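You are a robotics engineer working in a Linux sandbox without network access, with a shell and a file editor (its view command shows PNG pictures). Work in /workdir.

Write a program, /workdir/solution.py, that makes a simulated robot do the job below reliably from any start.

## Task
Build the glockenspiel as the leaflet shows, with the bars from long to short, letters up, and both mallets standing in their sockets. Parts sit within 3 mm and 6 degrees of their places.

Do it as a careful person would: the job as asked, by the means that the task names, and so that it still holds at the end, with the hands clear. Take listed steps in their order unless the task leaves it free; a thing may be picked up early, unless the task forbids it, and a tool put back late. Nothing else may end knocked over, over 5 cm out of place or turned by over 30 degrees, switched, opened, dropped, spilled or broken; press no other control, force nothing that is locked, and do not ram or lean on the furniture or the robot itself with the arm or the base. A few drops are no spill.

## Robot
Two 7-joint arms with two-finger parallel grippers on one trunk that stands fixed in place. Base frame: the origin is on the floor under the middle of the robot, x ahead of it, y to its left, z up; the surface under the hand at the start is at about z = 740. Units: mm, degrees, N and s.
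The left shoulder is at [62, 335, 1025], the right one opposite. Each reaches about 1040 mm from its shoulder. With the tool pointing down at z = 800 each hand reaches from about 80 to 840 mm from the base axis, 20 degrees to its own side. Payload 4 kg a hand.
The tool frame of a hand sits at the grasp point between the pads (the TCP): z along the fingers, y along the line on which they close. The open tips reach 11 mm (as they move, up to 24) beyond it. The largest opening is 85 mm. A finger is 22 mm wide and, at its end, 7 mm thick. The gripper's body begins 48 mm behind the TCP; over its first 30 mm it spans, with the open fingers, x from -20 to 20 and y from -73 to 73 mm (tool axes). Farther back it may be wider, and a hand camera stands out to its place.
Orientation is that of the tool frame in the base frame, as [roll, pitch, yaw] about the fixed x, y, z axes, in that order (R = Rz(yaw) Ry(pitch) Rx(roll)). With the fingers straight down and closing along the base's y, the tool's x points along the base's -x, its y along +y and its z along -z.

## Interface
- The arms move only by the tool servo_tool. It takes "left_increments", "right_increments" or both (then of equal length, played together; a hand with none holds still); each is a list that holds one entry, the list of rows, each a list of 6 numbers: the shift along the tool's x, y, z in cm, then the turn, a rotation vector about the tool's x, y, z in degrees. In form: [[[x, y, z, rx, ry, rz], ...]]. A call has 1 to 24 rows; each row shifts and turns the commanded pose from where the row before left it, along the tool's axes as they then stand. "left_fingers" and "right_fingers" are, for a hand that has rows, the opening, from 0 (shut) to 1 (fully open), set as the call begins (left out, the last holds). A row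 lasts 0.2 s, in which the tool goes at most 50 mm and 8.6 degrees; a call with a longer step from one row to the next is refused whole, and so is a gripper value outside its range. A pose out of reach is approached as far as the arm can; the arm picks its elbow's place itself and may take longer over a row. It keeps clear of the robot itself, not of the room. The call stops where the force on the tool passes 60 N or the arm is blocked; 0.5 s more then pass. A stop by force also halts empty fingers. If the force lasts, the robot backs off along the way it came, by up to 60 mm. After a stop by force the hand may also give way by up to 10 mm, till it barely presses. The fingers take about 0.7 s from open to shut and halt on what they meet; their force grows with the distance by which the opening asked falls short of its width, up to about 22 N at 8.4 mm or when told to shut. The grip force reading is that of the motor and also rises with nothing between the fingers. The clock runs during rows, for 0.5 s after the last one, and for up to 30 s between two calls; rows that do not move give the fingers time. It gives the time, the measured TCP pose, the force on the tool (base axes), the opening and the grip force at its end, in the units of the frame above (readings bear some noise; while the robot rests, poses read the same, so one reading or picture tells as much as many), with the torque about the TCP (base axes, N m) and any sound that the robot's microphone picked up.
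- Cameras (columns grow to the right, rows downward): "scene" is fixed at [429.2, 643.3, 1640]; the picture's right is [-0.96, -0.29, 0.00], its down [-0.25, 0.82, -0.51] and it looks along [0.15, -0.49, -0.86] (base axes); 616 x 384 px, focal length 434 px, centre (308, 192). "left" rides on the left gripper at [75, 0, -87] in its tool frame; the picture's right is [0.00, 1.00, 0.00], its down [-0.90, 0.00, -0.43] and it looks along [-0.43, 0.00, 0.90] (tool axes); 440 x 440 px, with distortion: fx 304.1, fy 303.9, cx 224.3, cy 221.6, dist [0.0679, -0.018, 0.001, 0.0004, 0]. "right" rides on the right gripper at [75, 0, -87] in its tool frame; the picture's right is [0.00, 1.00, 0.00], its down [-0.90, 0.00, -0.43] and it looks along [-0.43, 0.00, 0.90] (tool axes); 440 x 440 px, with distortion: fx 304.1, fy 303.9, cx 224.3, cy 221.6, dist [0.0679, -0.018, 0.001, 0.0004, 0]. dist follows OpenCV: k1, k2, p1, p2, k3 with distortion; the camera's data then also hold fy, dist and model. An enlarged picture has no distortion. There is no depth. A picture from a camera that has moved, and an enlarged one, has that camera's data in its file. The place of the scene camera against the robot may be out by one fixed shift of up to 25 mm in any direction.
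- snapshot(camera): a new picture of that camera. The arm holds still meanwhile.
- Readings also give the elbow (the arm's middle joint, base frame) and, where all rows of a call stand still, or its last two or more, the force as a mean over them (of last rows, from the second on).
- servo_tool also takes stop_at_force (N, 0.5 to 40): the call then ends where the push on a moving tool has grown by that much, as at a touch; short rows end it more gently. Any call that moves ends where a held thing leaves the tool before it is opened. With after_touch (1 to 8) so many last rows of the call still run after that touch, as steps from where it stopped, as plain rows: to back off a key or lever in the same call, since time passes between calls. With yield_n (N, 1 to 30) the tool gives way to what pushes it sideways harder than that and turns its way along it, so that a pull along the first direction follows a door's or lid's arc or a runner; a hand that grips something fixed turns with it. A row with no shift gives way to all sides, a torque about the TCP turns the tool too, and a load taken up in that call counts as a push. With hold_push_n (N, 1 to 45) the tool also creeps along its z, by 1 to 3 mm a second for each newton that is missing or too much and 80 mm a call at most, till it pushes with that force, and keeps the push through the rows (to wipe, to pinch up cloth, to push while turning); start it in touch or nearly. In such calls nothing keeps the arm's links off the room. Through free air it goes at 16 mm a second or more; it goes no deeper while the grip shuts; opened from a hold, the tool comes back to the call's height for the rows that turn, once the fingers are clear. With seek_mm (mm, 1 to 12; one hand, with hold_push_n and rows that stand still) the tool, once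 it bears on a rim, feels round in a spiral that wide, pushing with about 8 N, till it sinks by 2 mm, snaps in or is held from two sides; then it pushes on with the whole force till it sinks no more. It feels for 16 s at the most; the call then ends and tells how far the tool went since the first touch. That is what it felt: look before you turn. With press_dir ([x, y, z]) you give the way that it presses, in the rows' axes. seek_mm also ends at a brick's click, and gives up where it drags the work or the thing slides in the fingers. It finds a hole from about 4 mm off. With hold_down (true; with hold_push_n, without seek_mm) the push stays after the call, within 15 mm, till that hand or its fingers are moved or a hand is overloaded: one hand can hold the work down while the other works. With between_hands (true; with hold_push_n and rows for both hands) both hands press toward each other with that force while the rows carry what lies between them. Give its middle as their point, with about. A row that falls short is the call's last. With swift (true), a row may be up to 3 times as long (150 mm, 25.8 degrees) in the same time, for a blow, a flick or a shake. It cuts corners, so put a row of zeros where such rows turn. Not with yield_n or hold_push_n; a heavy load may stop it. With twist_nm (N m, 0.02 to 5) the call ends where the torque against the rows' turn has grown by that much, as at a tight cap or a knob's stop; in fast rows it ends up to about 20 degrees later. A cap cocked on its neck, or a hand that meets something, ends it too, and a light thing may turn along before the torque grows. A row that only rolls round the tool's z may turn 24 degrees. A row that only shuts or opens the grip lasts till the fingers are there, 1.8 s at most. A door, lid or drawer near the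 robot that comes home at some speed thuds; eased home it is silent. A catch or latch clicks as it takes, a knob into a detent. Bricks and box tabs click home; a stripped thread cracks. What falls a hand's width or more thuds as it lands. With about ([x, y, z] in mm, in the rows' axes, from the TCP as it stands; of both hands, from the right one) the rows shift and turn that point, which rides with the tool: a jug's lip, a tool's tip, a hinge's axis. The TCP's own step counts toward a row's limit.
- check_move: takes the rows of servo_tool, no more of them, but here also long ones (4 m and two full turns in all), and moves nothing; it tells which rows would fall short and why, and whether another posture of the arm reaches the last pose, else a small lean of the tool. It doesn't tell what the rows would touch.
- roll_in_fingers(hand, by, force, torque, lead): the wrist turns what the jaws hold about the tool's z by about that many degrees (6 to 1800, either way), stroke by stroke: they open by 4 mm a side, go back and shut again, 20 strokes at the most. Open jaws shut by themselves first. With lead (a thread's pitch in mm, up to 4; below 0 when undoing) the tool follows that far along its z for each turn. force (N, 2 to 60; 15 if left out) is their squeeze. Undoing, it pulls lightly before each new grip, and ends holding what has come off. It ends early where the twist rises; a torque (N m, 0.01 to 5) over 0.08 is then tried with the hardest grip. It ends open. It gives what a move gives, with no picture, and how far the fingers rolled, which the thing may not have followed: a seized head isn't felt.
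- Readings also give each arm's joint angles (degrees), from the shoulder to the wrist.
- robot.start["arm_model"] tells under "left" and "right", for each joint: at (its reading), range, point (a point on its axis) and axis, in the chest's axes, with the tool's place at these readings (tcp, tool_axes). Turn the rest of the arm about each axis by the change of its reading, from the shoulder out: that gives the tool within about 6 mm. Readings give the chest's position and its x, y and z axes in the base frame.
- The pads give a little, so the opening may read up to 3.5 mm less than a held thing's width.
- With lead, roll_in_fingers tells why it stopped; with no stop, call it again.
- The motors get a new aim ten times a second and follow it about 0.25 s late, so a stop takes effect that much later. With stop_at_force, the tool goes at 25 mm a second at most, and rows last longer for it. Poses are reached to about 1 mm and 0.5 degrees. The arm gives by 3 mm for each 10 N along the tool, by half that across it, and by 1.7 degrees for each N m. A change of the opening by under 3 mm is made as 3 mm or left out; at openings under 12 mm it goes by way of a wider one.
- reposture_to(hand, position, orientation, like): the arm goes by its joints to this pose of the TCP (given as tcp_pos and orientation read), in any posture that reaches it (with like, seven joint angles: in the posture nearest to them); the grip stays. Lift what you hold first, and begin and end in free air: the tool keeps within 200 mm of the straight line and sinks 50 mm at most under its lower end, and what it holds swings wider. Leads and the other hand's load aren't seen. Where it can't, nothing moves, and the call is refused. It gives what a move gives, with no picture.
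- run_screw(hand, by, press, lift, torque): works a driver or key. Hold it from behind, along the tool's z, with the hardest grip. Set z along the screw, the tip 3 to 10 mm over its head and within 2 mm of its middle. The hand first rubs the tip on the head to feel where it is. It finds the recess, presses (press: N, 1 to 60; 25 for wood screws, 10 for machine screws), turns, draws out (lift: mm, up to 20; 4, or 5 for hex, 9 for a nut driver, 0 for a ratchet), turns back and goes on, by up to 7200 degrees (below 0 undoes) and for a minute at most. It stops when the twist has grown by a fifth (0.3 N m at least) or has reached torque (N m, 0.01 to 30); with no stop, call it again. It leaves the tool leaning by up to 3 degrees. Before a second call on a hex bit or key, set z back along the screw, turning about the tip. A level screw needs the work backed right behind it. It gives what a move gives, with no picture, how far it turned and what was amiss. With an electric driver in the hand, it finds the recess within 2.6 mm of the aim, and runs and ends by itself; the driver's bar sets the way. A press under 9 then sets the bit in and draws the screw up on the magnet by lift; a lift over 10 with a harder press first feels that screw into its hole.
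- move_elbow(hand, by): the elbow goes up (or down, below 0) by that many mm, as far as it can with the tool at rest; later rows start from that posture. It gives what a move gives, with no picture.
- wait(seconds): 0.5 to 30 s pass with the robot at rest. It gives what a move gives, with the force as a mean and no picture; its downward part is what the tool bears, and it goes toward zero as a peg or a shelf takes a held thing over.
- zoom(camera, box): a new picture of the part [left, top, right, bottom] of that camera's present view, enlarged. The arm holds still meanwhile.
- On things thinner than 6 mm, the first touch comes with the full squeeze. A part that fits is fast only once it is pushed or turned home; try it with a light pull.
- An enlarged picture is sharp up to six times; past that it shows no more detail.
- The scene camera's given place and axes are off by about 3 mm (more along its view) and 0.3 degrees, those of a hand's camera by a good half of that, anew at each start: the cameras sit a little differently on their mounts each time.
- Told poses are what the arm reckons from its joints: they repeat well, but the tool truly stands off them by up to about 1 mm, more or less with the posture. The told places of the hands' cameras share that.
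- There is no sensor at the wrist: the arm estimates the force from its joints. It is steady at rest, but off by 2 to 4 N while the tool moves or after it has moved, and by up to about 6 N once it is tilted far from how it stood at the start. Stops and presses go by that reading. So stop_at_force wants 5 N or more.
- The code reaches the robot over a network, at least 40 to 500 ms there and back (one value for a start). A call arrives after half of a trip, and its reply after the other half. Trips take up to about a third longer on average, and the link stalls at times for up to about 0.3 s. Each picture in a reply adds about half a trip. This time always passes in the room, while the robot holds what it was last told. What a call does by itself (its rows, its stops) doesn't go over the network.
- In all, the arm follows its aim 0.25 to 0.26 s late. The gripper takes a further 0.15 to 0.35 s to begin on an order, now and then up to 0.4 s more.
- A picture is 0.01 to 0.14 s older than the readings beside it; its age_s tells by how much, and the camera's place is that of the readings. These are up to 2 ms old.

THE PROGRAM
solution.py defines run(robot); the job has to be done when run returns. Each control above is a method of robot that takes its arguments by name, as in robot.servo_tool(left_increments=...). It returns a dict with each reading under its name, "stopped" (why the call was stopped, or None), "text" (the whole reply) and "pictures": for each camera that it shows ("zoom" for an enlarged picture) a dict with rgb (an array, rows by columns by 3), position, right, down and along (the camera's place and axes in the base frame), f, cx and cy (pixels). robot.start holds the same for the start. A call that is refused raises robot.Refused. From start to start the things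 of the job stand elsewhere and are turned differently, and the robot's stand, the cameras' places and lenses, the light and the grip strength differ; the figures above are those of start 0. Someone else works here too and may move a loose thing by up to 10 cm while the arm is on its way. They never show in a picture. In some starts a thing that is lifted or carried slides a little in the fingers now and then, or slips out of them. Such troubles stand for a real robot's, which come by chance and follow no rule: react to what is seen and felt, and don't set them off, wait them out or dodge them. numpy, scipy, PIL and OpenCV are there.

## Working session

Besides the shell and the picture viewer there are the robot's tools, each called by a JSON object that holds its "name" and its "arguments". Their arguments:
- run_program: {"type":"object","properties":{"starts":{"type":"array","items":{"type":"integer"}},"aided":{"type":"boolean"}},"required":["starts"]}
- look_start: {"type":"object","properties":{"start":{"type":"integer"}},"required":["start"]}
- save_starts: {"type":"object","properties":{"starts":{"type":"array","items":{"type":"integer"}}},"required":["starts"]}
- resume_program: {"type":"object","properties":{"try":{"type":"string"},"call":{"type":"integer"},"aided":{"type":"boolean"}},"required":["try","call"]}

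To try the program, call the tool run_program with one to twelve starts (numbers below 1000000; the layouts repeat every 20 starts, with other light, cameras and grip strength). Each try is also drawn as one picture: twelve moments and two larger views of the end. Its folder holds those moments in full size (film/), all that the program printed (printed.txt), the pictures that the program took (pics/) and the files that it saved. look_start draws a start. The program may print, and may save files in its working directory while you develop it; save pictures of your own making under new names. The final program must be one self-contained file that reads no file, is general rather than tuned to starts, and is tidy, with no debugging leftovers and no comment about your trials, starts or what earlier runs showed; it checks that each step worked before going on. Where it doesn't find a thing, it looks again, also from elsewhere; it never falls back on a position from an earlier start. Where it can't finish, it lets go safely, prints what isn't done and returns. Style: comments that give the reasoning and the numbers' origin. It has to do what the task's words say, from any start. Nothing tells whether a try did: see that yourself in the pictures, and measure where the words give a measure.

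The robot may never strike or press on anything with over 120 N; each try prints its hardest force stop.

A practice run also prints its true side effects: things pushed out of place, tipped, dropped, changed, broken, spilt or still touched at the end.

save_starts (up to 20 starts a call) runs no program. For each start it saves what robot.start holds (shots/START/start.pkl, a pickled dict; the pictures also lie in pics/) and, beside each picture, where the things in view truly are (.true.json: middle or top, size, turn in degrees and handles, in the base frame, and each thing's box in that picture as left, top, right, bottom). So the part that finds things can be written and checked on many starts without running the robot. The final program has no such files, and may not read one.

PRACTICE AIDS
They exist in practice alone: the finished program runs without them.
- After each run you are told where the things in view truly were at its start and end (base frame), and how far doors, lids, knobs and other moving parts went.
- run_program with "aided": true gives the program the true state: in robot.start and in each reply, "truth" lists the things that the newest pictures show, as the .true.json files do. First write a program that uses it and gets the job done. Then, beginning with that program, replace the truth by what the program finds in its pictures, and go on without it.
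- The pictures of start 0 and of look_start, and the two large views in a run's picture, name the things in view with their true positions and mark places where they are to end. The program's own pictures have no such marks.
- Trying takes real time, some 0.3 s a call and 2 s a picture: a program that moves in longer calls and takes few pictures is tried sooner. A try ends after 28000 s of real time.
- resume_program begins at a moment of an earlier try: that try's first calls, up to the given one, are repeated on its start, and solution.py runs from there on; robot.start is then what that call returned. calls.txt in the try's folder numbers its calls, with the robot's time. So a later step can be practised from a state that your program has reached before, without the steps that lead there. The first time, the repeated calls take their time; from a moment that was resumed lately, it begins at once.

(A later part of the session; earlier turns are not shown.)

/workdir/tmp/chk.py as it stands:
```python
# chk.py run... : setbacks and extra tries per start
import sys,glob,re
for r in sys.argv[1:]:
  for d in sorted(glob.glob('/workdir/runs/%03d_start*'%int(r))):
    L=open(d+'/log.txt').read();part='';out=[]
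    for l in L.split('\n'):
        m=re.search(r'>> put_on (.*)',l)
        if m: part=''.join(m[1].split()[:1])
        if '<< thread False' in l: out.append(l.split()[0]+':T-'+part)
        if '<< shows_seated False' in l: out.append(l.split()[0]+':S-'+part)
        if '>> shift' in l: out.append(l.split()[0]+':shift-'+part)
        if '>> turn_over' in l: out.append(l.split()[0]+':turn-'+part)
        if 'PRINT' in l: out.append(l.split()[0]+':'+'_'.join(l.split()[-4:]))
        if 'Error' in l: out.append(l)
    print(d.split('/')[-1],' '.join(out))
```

{"name": "run_program", "arguments": {"starts": [2,5,18,12], "aided": true}}

```text
start 2: the program ran to its end; ended at 957 s after 540 calls; force stops 0; side effects: none; picture: runs/033_start2/film.png
truly, at the start (base frame, mm): glockenspiel frame middle [544.0, 2.0, 763.0], turned 103.0 degrees; pin rail middle [513.0, -277.0, 768.0], turned 8.0 degrees; pin rail middle [544.0, -319.0, 768.0], turned 2.0 degrees; long red chime bar middle [637.0, 315.0, 756.0], turned -90.0 degrees; long orange chime bar middle [473.0, 315.0, 756.0], turned -90.0 degrees; long yellow chime bar middle [458.0, -219.0, 756.0], turned -88.0 degrees; long green chime bar middle [473.0, 215.0, 756.0], turned -90.0 degrees; teal chime bar middle [637.0, 415.0, 756.0], turned -90.0 degrees; blue chime bar middle [473.0, 415.0, 756.0], turned -90.0 degrees; purple chime bar middle [637.0, 215.0, 756.0], turned -90.0 degrees; short red chime bar middle [473.0, 265.0, 756.0], turned -90.0 degrees; short orange chime bar middle [637.0, 365.0, 756.0], turned -90.0 degrees; short yellow chime bar middle [473.0, 365.0, 756.0], turned -90.0 degrees; short green chime bar middle [637.0, 265.0, 756.0], turned -90.0 degrees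; wooden mallet middle [544.0, -371.0, 757.0], turned -88.0 degrees; wooden mallet middle [545.0, -416.0, 757.0], turned -88.0 degrees
truly, at the end (base frame, mm): glockenspiel frame middle [542.0, 1.0, 763.0], turned 103.0 degrees; pin rail middle [593.0, 13.0, 784.0], turned 106.0 degrees; pin rail middle [536.0, 0.0, 784.0], turned 99.0 degrees; long yellow chime bar middle [580.0, -65.0, 786.0], turned 103.0 degrees; long green chime bar middle [575.0, -42.0, 786.0], turned 103.0 degrees; teal chime bar middle [569.0, -18.0, 786.0], turned 102.0 degrees; blue chime bar middle [564.0, 6.0, 786.0], turned 103.0 degrees; purple chime bar middle [558.0, 30.0, 786.0], turned 103.0 degrees; short red chime bar middle [554.0, 54.0, 786.0], turned 103.0 degrees; short orange chime bar middle [548.0, 78.0, 786.0], turned 103.0 degrees; short yellow chime bar middle [544.0, 102.0, 786.0], turned 103.0 degrees; short green chime bar middle [537.0, 126.0, 786.0], turned 102.0 degrees; wooden mallet middle [459.0, 118.0, 834.0], turned 16.0 degrees; wooden mallet middle [470.0, 70.0, 834.0], turned 62.0 degrees; closet door middle [427.0, -716.0, 1056.0], slid to 880.0 (shut 0.0, open 880.0); rail and mallet board middle [544.0, -315.0, 748.0], turned -88.0 degrees
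truly, parts that move: closet door slides from 0 (shut) to 880 (open) mm: 880 at the start, 880 to 880 on the way, 880 at the end
the 120 mm yellow bar slipped out of the fingers
the 95 mm red bar slipped out of the fingers
the 85 mm yellow bar slipped out of the fingers
something is in the way of the fingers at the 85 mm yellow bar
something is in the way of the fingers at the 85 mm yellow bar
the mallet slipped out of the fingers
the mallet slipped out of the fingers
The glockenspiel is built.

start 5: the program ran to its end; ended at 1032 s after 569 calls; force stops 0; side effects: none; picture: runs/033_start5/film.png
truly, at the start (base frame, mm): glockenspiel frame middle [504.0, 58.0, 763.0], turned 55.0 degrees; pin rail middle [501.0, -211.0, 768.0], turned -2.0 degrees; pin rail middle [499.0, -261.0, 768.0], turned -2.0 degrees; long red chime bar middle [588.0, 372.0, 756.0], turned -91.0 degrees; long orange chime bar middle [424.0, 375.0, 756.0], turned -91.0 degrees; long yellow chime bar middle [422.0, -155.0, 756.0], turned -92.0 degrees; long green chime bar middle [422.0, 275.0, 756.0], turned -91.0 degrees; teal chime bar middle [590.0, 472.0, 756.0], turned -91.0 degrees; blue chime bar middle [426.0, 475.0, 756.0], turned -91.0 degrees; purple chime bar middle [586.0, 272.0, 756.0], turned -91.0 degrees; short red chime bar middle [423.0, 325.0, 756.0], turned -91.0 degrees; short orange chime bar middle [589.0, 422.0, 756.0], turned -91.0 degrees; short yellow chime bar middle [425.0, 425.0, 756.0], turned -91.0 degrees; short green chime bar middle [587.0, 322.0, 756.0], turned -91.0 degrees; wooden mallet middle [494.0, -313.0, 757.0], turned -93.0 degrees; wooden mallet middle [492.0, -358.0, 757.0], turned -93.0 degrees
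truly, at the end (base frame, mm): glockenspiel frame middle [501.0, 57.0, 763.0], turned 54.0 degrees; pin rail middle [496.0, 61.0, 784.0], turned 51.0 degrees; pin rail middle [543.0, 26.0, 784.0], turned 57.0 degrees; long red chime bar middle [448.0, -56.0, 786.0], turned 54.0 degrees; long orange chime bar middle [462.0, -36.0, 786.0], turned 54.0 degrees; long yellow chime bar middle [476.0, -16.0, 786.0], turned 54.0 degrees; long green chime bar middle [491.0, 4.0, 786.0], turned 54.0 degrees; teal chime bar middle [506.0, 23.0, 786.0], turned 54.0 degrees; blue chime bar middle [520.0, 43.0, 786.0], turned 53.0 degrees; purple chime bar middle [534.0, 63.0, 786.0], turned 54.0 degrees; short red chime bar middle [549.0, 83.0, 786.0], turned 54.0 degrees; short orange chime bar middle [563.0, 103.0, 786.0], turned 54.0 degrees; short yellow chime bar middle [577.0, 123.0, 786.0], turned 53.0 degrees; short green chime bar middle [592.0, 142.0, 786.0], turned 54.0 degrees; wooden mallet middle [507.0, 156.0, 834.0], turned 35.0 degrees; closet door middle [377.0, -666.0, 1056.0], slid to 880.0 (shut 0.0, open 880.0)
truly, parts that move: closet door slides from 0 (shut) to 880 (open) mm: 880 at the start, 880 to 880 on the way, 880 at the end
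the 120 mm yellow bar slipped out of the fingers
the 95 mm red bar slipped out of the fingers
something is in the way of the fingers at the 95 mm red bar
something is in the way of the fingers at the 95 mm red bar
the 85 mm yellow bar slipped out of the fingers
the mallet slipped out of the fingers
the fingers missed the mallet
the mallet slipped out of the fingers
The glockenspiel is built.

start 18: the program ran to its end; ended at 1051 s after 555 calls; force stops 0; side effects: none; picture: runs/033_start18/film.png
truly, at the start (base frame, mm): glockenspiel frame middle [453.0, -61.0, 763.0], turned -180.0 degrees; pin rail middle [434.0, -270.0, 768.0], turned -4.0 degrees; pin rail middle [458.0, -355.0, 768.0], turned -3.0 degrees; long red chime bar middle [529.0, 272.0, 756.0], turned -88.0 degrees; long orange chime bar middle [365.0, 265.0, 756.0], turned -88.0 degrees; long yellow chime bar middle [382.0, -247.0, 756.0], turned -93.0 degrees; long green chime bar middle [369.0, 165.0, 756.0], turned -88.0 degrees; teal chime bar middle [524.0, 372.0, 756.0], turned -88.0 degrees; blue chime bar middle [361.0, 365.0, 756.0], turned -88.0 degrees; purple chime bar middle [533.0, 172.0, 756.0], turned -88.0 degrees; short red chime bar middle [367.0, 215.0, 756.0], turned -88.0 degrees; short orange chime bar middle [527.0, 322.0, 756.0], turned -88.0 degrees; short yellow chime bar middle [363.0, 315.0, 756.0], turned -88.0 degrees; short green chime bar middle [531.0, 222.0, 756.0], turned -88.0 degrees; wooden mallet middle [452.0, -407.0, 757.0], turned -94.0 degrees; wooden mallet middle [449.0, -452.0, 757.0], turned -94.0 degrees
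truly, at the end (base frame, mm): glockenspiel frame middle [451.0, -61.0, 763.0], turned -180.0 degrees; pin rail middle [452.0, -67.0, 784.0], turned -3.0 degrees; pin rail middle [451.0, -9.0, 784.0], turned 4.0 degrees; long red chime bar middle [575.0, -37.0, 786.0], turned -180.0 degrees; long orange chime bar middle [550.0, -38.0, 786.0], turned -179.0 degrees; long yellow chime bar middle [526.0, -38.0, 786.0], turned -179.0 degrees; long green chime bar middle [501.0, -38.0, 786.0], turned -180.0 degrees; teal chime bar middle [477.0, -38.0, 786.0], turned -180.0 degrees; blue chime bar middle [452.0, -38.0, 786.0], turned -179.0 degrees; purple chime bar middle [428.0, -38.0, 786.0], turned -179.0 degrees; short red chime bar middle [402.0, -39.0, 786.0], turned 180.0 degrees; short orange chime bar middle [379.0, -39.0, 786.0], turned -180.0 degrees; short yellow chime bar middle [353.0, -38.0, 786.0], turned 180.0 degrees; short green chime bar middle [329.0, -39.0, 786.0], turned -180.0 degrees; wooden mallet middle [365.0, -117.0, 834.0], turned 49.0 degrees; rail and mallet board middle [457.0, -350.0, 748.0], turned -93.0 degrees
the 120 mm yellow bar slipped out of the fingers
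the 95 mm red bar slipped out of the fingers
the 85 mm yellow bar slipped out of the fingers
the mallet slipped out of the fingers
the mallet slipped out of the fingers
something is in the way of the fingers at the mallet
The glockenspiel is built.

start 12: the program ran to its end; ended at 1007 s after 533 calls; force stops 0; side effects: none; picture: runs/033_start12/film.png
truly, at the start (base frame, mm): glockenspiel frame middle [501.0, -58.0, 763.0], turned -2.0 degrees; pin rail middle [516.0, -313.0, 768.0], turned 3.0 degrees; pin rail middle [519.0, -363.0, 768.0], turned 3.0 degrees; long red chime bar middle [570.0, 260.0, 756.0], turned -93.0 degrees; long orange chime bar middle [406.0, 268.0, 756.0], turned -93.0 degrees; long yellow chime bar middle [431.0, -265.0, 756.0], turned -87.0 degrees; long green chime bar middle [401.0, 169.0, 756.0], turned -93.0 degrees; teal chime bar middle [575.0, 360.0, 756.0], turned -93.0 degrees; blue chime bar middle [411.0, 368.0, 756.0], turned -93.0 degrees; purple chime bar middle [565.0, 160.0, 756.0], turned -93.0 degrees; short red chime bar middle [404.0, 219.0, 756.0], turned -93.0 degrees; short orange chime bar middle [573.0, 310.0, 756.0], turned -93.0 degrees; short yellow chime bar middle [409.0, 318.0, 756.0], turned -93.0 degrees; short green chime bar middle [568.0, 210.0, 756.0], turned -93.0 degrees; wooden mallet middle [519.0, -415.0, 757.0], turned -87.0 degrees; wooden mallet middle [522.0, -460.0, 757.0], turned -87.0 degrees
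truly, at the end (base frame, mm): glockenspiel frame middle [502.0, -56.0, 763.0], turned -2.0 degrees; pin rail middle [502.0, -50.0, 784.0], turned -5.0 degrees; pin rail middle [500.0, -108.0, 784.0], turned 1.0 degrees; long red chime bar middle [378.0, -75.0, 786.0], turned -2.0 degrees; long orange chime bar middle [403.0, -76.0, 786.0], turned -2.0 degrees; long yellow chime bar middle [427.0, -77.0, 786.0], turned -2.0 degrees; long green chime bar middle [452.0, -77.0, 786.0], turned -2.0 degrees; teal chime bar middle [477.0, -78.0, 786.0], turned -2.0 degrees; blue chime bar middle [501.0, -80.0, 786.0], turned -1.0 degrees; purple chime bar middle [525.0, -80.0, 786.0], turned -2.0 degrees; short red chime bar middle [550.0, -81.0, 786.0], turned -2.0 degrees; short orange chime bar middle [575.0, -82.0, 786.0], turned -2.0 degrees; short yellow chime bar middle [599.0, -83.0, 786.0], turned -1.0 degrees; short green chime bar middle [623.0, -82.0, 786.0], turned -1.0 degrees; wooden mallet middle [633.0, -5.0, 834.0], turned -16.0 degrees; wooden mallet middle [589.0, -2.0, 834.0], turned -124.0 degrees
the 120 mm yellow bar slipped out of the fingers
the 95 mm red bar slipped out of the fingers
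the 85 mm yellow bar slipped out of the fingers
the fingers missed the 85 mm yellow bar
the fingers missed the 85 mm yellow bar
the mallet slipped out of the fingers
the mallet slipped out of the fingers
The glockenspiel is built.
```

```bash
cd /workdir; python3 tmp/chk.py 33; for s in 2 5 18 12; do echo == $s; grep -h 'clutter' runs/033_start$s/log.txt | awk '{printf "%s:%s/%s%s ", $1, $(NF-3), $(NF-1), ($NF=="True"?"*":"")}'; echo; done
```

```text
033_start12 269:out_of_the_fingers 283:shift-120 497:out_of_the_fingers 594:out_of_the_fingers 624:85_mm_yellow_bar 638:shift-85 652:85_mm_yellow_bar 682:shift-85 818:out_of_the_fingers 830:shift-mallet 921:out_of_the_fingers 933:shift-mallet 1002:The_glockenspiel_is_built.
033_start18 327:out_of_the_fingers 342:turn-120 626:out_of_the_fingers 719:out_of_the_fingers 842:out_of_the_fingers 854:shift-mallet 940:out_of_the_fingers 954:shift-mallet 968:fingers_at_the_mallet 979:shift-mallet 1046:The_glockenspiel_is_built.
033_start2 242:out_of_the_fingers 259:turn-120 490:out_of_the_fingers 576:out_of_the_fingers 599:85_mm_yellow_bar 609:shift-85 624:85_mm_yellow_bar 659:shift-85 787:out_of_the_fingers 798:shift-mallet 884:out_of_the_fingers 894:shift-mallet 952:The_glockenspiel_is_built.
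033_start5 254:out_of_the_fingers 446:out_of_the_fingers 471:95_mm_red_bar 481:shift-95 491:95_mm_red_bar 518:shift-95 622:out_of_the_fingers 639:turn-85 821:out_of_the_fingers 831:shift-mallet 848:fingers_missed_the_mallet 858:shift-mallet 945:out_of_the_fingers 957:shift-mallet 1025:The_glockenspiel_is_built.
== 2
253:1.00/0 253:0.00/0 253:0.00/0 500:0.83/0 500:0.55/0 500:1.00/0 500:0.78/0 500:0.62/0 500:0.00/0 500:1.00/0 500:1.00/0 588:0.50/0 588:0.40/0 588:1.00/53 588:1.00/0 588:0.00/0 588:0.00/0 588:1.00/68 588:0.85/0 588:1.00/0 588:1.00/0 609:0.50/0 609:0.50/0 609:1.00/52 609:1.00/0 609:0.00/0 609:0.00/0 609:1.00/55 609:0.42/0 609:1.00/0 609:1.00/0 634:0.50/0 634:0.50/0 634:1.00/53 634:1.00/0 634:0.00/0 634:0.00/0 634:1.00/64 634:0.58/0 634:1.00/0 634:1.00/0 659:0.50/0 659:0.50/0 659:1.00/0 659:1.00/0 659:0.00/0 659:0.00/0 659:1.00/0 659:0.78/0 659:1.00/0 659:1.00/0 798:1.00/0 894:1.00/0 894:1.00/0 
== 5
265:1.00/0 265:0.27/0 265:0.17/0 457:1.00/0 457:0.77/0 457:1.00/0 457:0.00/0 457:1.00/7 457:0.26/0 457:1.00/0 457:0.16/0 481:1.00/0 481:0.79/0 481:1.00/0 481:0.00/0 481:1.00/7 481:0.28/0 481:1.00/0 481:0.18/0 500:1.00/0 500:0.81/0 500:1.00/0 500:0.00/0 500:1.00/7 500:0.28/0 500:1.00/0 500:0.20/0 518:1.00/0 518:0.75/0 518:1.00/0 518:0.00/0 518:1.00/284* 518:0.20/0 518:1.00/0 518:0.14/0 634:1.00/0 634:1.00/0 634:1.00/0 634:0.97/0 634:1.00/0 634:1.00/0 634:0.00/0 634:1.00/0 634:1.00/0 831:1.00/0 858:1.00/0 957:1.00/0 957:0.82/0 
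== 18
338:1.00/0 338:0.37/0 338:0.00/0 638:1.00/0 638:1.00/0 638:0.99/0 638:0.53/0 638:1.00/0 638:0.00/0 638:1.00/0 638:1.00/0 731:1.00/0 731:0.16/0 731:1.00/0 731:0.10/0 731:1.00/0 731:0.26/0 731:1.00/0 731:0.00/0 731:0.06/0 731:0.21/0 854:0.97/0 954:1.00/0 954:1.00/0 979:1.00/0 979:1.00/0 
== 12
283:0.00/0 283:1.00/0 283:0.60/0 508:1.00/0 508:0.67/0 508:0.04/0 508:0.00/0 508:1.00/0 508:0.53/0 508:1.00/0 508:0.01/0 606:1.00/0 606:0.58/0 606:0.48/0 606:0.67/0 606:1.00/0 606:0.56/0 606:1.00/0 606:0.00/0 606:0.94/0 606:0.61/0 638:1.00/0 638:0.31/0 638:0.46/0 638:1.00/0 638:1.00/0 638:0.00/0 638:1.00/0 638:0.00/0 638:1.00/0 638:0.68/0 663:1.00/0 663:0.35/0 663:0.55/0 663:1.00/0 663:1.00/0 663:0.00/0 663:1.00/0 663:0.00/0 663:1.00/0 663:0.72/0 682:1.00/0 682:0.26/0 682:0.51/0 682:1.00/0 682:1.00/0 682:0.00/0 682:1.00/0 682:0.00/0 682:0.87/0 682:0.63/0 830:1.00/0 933:1.00/0 933:1.00/0 
```

View /workdir/runs/033_start5/film.png

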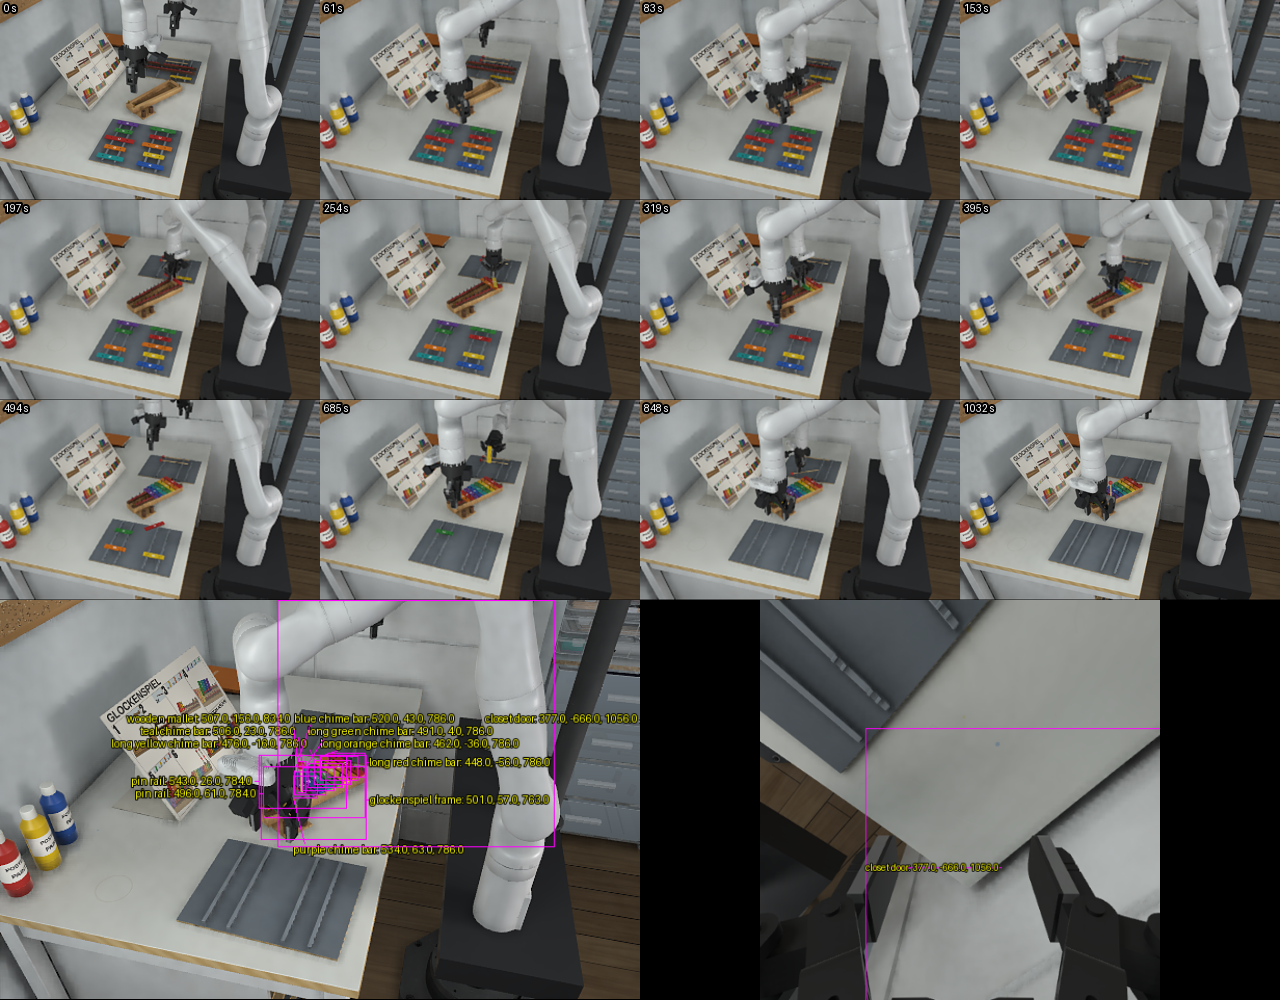

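```bash
cd /workdir && cp -r src tmp/src_033; for n in 120 125 130; do echo $n $(cat src/[1-4]*.py | awk -v n=$n 'length>n' | wc -l); done; python3 -m pyflakes --version 2>/dev/null; cat tmp/pl.py | head -50; cat tmp/lay.txt | head -30 | cut -c1-220
```

```text
120 35
125 13
130 5
# offline: plan costs for all parts in all layouts
import pickle,json,sys
exec(open('/workdir/solution.py').read().split('# ================= dev')[0])
class R: pass
for i in map(int,sys.argv[1:]):
    r=R(); r.start=pickle.load(open(f'/workdir/shots/{i}/start.pkl','rb'));b=Builder(r)
    T=json.load(open(f'shots/{i}/pics/000_scene.true.json'))['things']
    get=lambda k:[t for t in T if k in t['name']]
    f=get('frame')[0];yaw=f['yaw']
    b.frame_at=pose(*f['centre'][:2],740,yaw=yaw)@pose(y=-22.6);b.note_extent(b.frame,b.frame_at)
    items=[(Rail(),pose(*t['centre'][:2],754,yaw=t['yaw']),s) for t,s in zip(get('pin rail'),Rail.seats)]
    for k in range(11):
        t=[t for t in get('chime bar') if t['size'][1]==Bar(k).length][0];items.append((Bar(k),pose(*t['centre'][:2],754,yaw=t['yaw']+90),Bar(k).seat))
    for t,(x,y) in zip(get('wooden mallet'),sorted(SOCKETS,key=lambda p:-np.linalg.norm(apply(b.frame_at,(*p,0))[:2]-(400,-400)))): items.append((Mallet(),pose(*t['centre'][:2],757,yaw=t['yaw']+90)@pose(12.8),pose(x,y,SOCKET_TOP-SOCKET_DEPTH+100,pitch=-90)))
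    for p,at,s in items: b.note_extent(p,at)
    out=[]
    for p,at,s in items:
        try:
            arm,hold=b.plan(p,at,0,lambda arm,hold:b.placing(arm,p,s,hold)[0]);b.active=arm;c=b.cost(arm,at@hold,b.hover(p,at@hold))+b.placing(arm,p,s,hold)[0]
            out.append('%s%.0f/%d'%(arm.side[0],c,round(np.degrees(np.arcsin(-hold[0,2]*np.sign(hold[0,0]))))))
            turn=b.placing(arm,p,s,hold)[1]
            if isinstance(p,Mallet): out[-1]+='h%d'%heading(b.frame_at@s@turn@hold)
            elif abs(turn[2,1])>.01: out[-1]+='R%.0f'%np.degrees(np.arcsin(turn[2,1]))
        except TypeError: out.append('INF')
        b.frame.fitted.append((p,s));b.standing+=[s]*isinstance(p,Mallet)
    print(i,round(yaw),' '.join(out))
0 [480.2, 403.1, 1066.2] [453.9, -74.5, 1054.9] [ 429.2  643.3 1640. ] (384, 616, 3) 434.0 304.1 304.1
    glockenspiel frame [611.0, 57.0, 763.0] [306.0, 143.0, 47.0] -40.0 0 [740.0, 787.0]
    pin rail [600.0, -219.0, 768.0] [306.0, 14.0, 29.0] -7.0 0 [754.0, 783.0]
    pin rail [594.0, -269.0, 768.0] [306.0, 14.0, 29.0] -7.0 0 [754.0, 783.0]
    long red chime bar [686.0, 371.0, 756.0] [20.0, 130.0, 4.0] -92.0 0 [754.0, 758.0]
    long orange chime bar [522.0, 376.0, 756.0] [20.0, 125.0, 4.0] -92.0 0 [754.0, 758.0]
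    long yellow chime bar [525.0, -157.0, 756.0] [20.0, 120.0, 4.0] -97.0 0 [754.0, 758.0]
    long green chime bar [519.0, 277.0, 756.0] [20.0, 115.0, 4.0] -92.0 0 [754.0, 758.0]
    teal chime bar [689.0, 471.0, 756.0] [20.0, 110.0, 4.0] -92.0 0 [754.0, 758.0]
    blue chime bar [525.0, 476.0, 756.0] [20.0, 105.0, 4.0] -92.0 0 [754.0, 758.0]
    purple chime bar [683.0, 271.0, 756.0] [20.0, 100.0, 4.0] -92.0 0 [754.0, 758.0]
    short red chime bar [520.0, 326.0, 756.0] [20.0, 95.0, 4.0] -92.0 0 [754.0, 758.0]
    short orange chime bar [687.0, 421.0, 756.0] [20.0, 90.0, 4.0] -92.0 0 [754.0, 758.0]
    short yellow chime bar [523.0, 426.0, 756.0] [20.0, 85.0, 4.0] -92.0 0 [754.0, 758.0]
    short green chime bar [684.0, 321.0, 756.0] [20.0, 80.0, 4.0] -92.0 0 [754.0, 758.0]
    wooden mallet [586.0, -321.0, 757.0] [19.0, 19.0, 175.0] -97.0 90 [746.0, 768.0]
    wooden mallet [580.0, -366.0, 757.0] [19.0, 19.0, 175.0] -97.0 90 [746.0, 768.0]
1 [464.0, 282.7, 1085.2] [441.5, -129.8, 1069.0] [ 260.  -619.8 1597.6] (384, 616, 3) 402.0 304.1 304.1
    glockenspiel frame [556.0, -57.0, 763.0] [306.0, 143.0, 47.0] -24.0 0 [740.0, 787.0]
    pin rail [555.0, -318.0, 768.0] [306.0, 14.0, 29.0] 0.0 0 [754.0, 783.0]
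    pin rail [555.0, -368.0, 768.0] [306.0, 14.0, 29.0] 0.0 0 [754.0, 783.0]
    long red chime bar [642.0, 269.0, 756.0] [20.0, 130.0, 4.0] -88.0 0 [754.0, 758.0]
    long orange chime bar [478.0, 263.0, 756.0] [20.0, 125.0, 4.0] -88.0 0 [754.0, 758.0]
    long yellow chime bar [473.0, -265.0, 756.0] [20.0, 120.0, 4.0] -90.0 0 [754.0, 758.0]
    long green chime bar [482.0, 163.0, 756.0] [20.0, 115.0, 4.0] -88.0 0 [754.0, 758.0]
    teal chime bar [637.0, 369.0, 756.0] [20.0, 110.0, 4.0] -88.0 0 [754.0, 758.0]
    blue chime bar [474.0, 362.0, 756.0] [20.0, 105.0, 4.0] -88.0 0 [754.0, 758.0]
    purple chime bar [646.0, 169.0, 756.0] [20.0, 100.0, 4.0] -88.0 0 [754.0, 758.0]
    short red chime bar [480.0, 213.0, 756.0] [20.0, 95.0, 4.0] -88.0 0 [754.0, 758.0]
    short orange chime bar [639.0, 319.0, 756.0] [20.0, 90.0, 4.0] -88.0 0 [754.0, 758.0]
```

```bash
cd /workdir && for f in src/[1-4]*.py; do awk -v f=$(basename $f) 'length>120 {print f":"NR":"length": "$0}' $f; done | cut -c1-175
```

```text
1_parts.py:175:124:         rims = [] if fitted else [arc((x, 0, self.hole_top), self.hole_radius, self.hole_mix, 12) for x, _, _ in self.holes]
1_parts.py:249:133:             rows += [rod((x, root + 2, z), (x, tip - 2, z), 1.9, eye, DARK), line((x - 1, tip, z), (x + 1, tip, z), (0, 1, 0), DARK)]
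1_parts.py:259:122:     solids = [box((tip[0] + 4, head[0]), (-2, 2), (-2, 2)), box((head[0] - 5.4, head[0] + 5.4), (-5.4, 5.4), (-5.4, 5.4))]
1_parts.py:314:121:                 rows.append(line((s * end, -y, WALL_TOP - .2), (s * end, y, WALL_TOP - .2), (s * out, 0, 0), mix, y / 8))
1_parts.py:316:126:             for ends, y, out, mix in (((-151, 70 if s > 0 else 151), 10.7, 1, WARM), ((-131, 131), -7, -1, LIGHT))[:1 + bare]:
1_parts.py:328:127:         return np.vstack(rows + [part.outline_at(at, eye, fitted=True) for part, at in self.fitted if isinstance(part, kinds)])
2_vision.py:103:121:     return np.where(mix.any(-1), (fall * mix).sum(-1), np.linalg.norm(fall - .7 * fall.mean(-1, keepdims=True), axis=-1))
2_vision.py:157:127:     inner, outer = (cv2.remap(soft, uv + np.float32(s * normal[keep]), None, cv2.INTER_LINEAR, borderMode=cv2.BORDER_REPLICATE)
2_vision.py:159:122:     return np.tanh(np.maximum(contrast(inner - outer, mix[keep]), 0) / .08).mean(1)     # no strong edge outvotes the rest
2_vision.py:165:121:     kinds = [np.array([(x, y, 1) for x in along for y in (-1, 1)]), np.array([(x, y, 1) for x in (-1, 1) for y in ends])]
2_vision.py:170:133:             inner, outer = (np.vstack([apply(middle, rim * (half + (grow, grow, 0))) for middle, half in boxes]) for grow in (-2, 3))
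2_vision.py:225:122:     return max((fit(picture, shape, align(picture, shape, at @ pose(x), ranges, solids), doubts, solids) for x in shifts),
2_vision.py:277:122:     letter = cv2.resize(np.float32(drawn[y:y + height, x:x + width]), (round(47.5 * width / height), 44))     # 11 mm high
2_vision.py:279:128:     upright, turned = (cv2.matchTemplate(ink, view, cv2.TM_CCOEFF_NORMED).max() for view in (letter, letter[::-1, ::-1].copy()))
2_vision.py:295:125:             ranges = (20, 20, 0, 0, 0, 6) if isinstance(shape, Frame) else (14, 6, 0, 0, 0, 3)  # tall walls blur a footprint
2_vision.py:317:132:             scores = [colour_scores(picture, shape, at, steps) + edge_scores(picture, shape, at, (), steps) for picture in pictures]
3_arm.py:104:123:         roll = np.degrees(np.arccos(np.clip(unit(np.cross(forearm, tool[:3, 2])) @ unit(np.cross((0, 0, 1), out)), -1, 1)))
3_arm.py:184:121:             self.read(self.robot.reposture_to(hand=self.side, position=goal[:3, 3].tolist(), orientation=angles.tolist(),
4_build.py:13:124:     return pose(yaw=flip) @ pose(along - 10 * sine, 0, 11 * abs(sine) - depth, pitch=lean) @ pose(z=finger_reach(15)) @ DOWN
4_build.py:33:129:     return [pose(*radius * np.sin(np.pi * t) * pose(yaw=1080 * t)[:2, 0], 2.5 - 7 * t) @ entry for t in np.linspace(0, 1, steps)]
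4_build.py:46:122:         self.sights = [arm.picture(robot.start['pictures'][arm.side]) for arm in self.arms]     # wide views, newest first
4_build.py:156:132:                 taken = picture.stale + [self.frame_at @ seat for part, seat in self.frame.fitted if shape.name.endswith(part.name)]
4_build.py:161:124:                     if score < .55 or refuted > 2 or any(x < (200 if shape.pinned else 30) and y < 9 for x, y, *_ in apart):
4_build.py:166:126:                     score += -.4 * fallen if near is None else .3 * fallen - min(np.linalg.norm((at - near)[:2, 3]) / 400, .5)
4_build.py:269:130:             if all((self.frame_at @ other - tool)[:2, 3] @ unit(tool[:2, 2]) > 5 for other in self.standing if other is not seat):
4_build.py:313:128:         self.travel(arm, self.hover(part, squared(at) @ hold), opening=part.width + (9 if isinstance(part, FallenRail) else 14))
4_build.py:427:122:         """Frees the hand: at one of the given places or on the ribs, else on the table, else where the part came from."""
4_build.py:456:122:                 way = [(side * (bar.length / 2 + x), y, RIBS / 2) for x in range(8, distance + 12, 4) for y in (-8, 0, 8)]
4_build.py:481:122:         choice = self.plan(bar, at, [(grasp(flip, 0, self.depth(bar), -31), 0) for flip in (0, 180)], lambda arm, hold: 0)
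4_build.py:489:121:         # Both hands lie 5 degrees short of level, cameras down.  This posture keeps the elbows up and off the furniture.
4_build.py:499:121:             front, quality = max((refine(picture, Bar(bar.index, backlit), front, (6, 6, 0, 0, 0, 3), (4, 4, 4, 0, 1, 1))
4_build.py:520:125:             if attempt:     # another part may have come to lie at a home, or this may be the twin of the one that lies there
4_build.py:544:125:             choice = self.plan(part, at, self.seating_grasps(part), lambda arm, hold: self.placing(arm, part, seat, hold)[0])
4_build.py:571:133:             at, _ = fit(picture, rail, self.frame_at @ place, (.3, .3, .05, 0, 0, .06), solids + self.frame.solids_at(self.frame_at))
4_build.py:595:121:         # Heights over the seat: where the part meets its pins or socket, how far down it is sent, how far it has to get.
```

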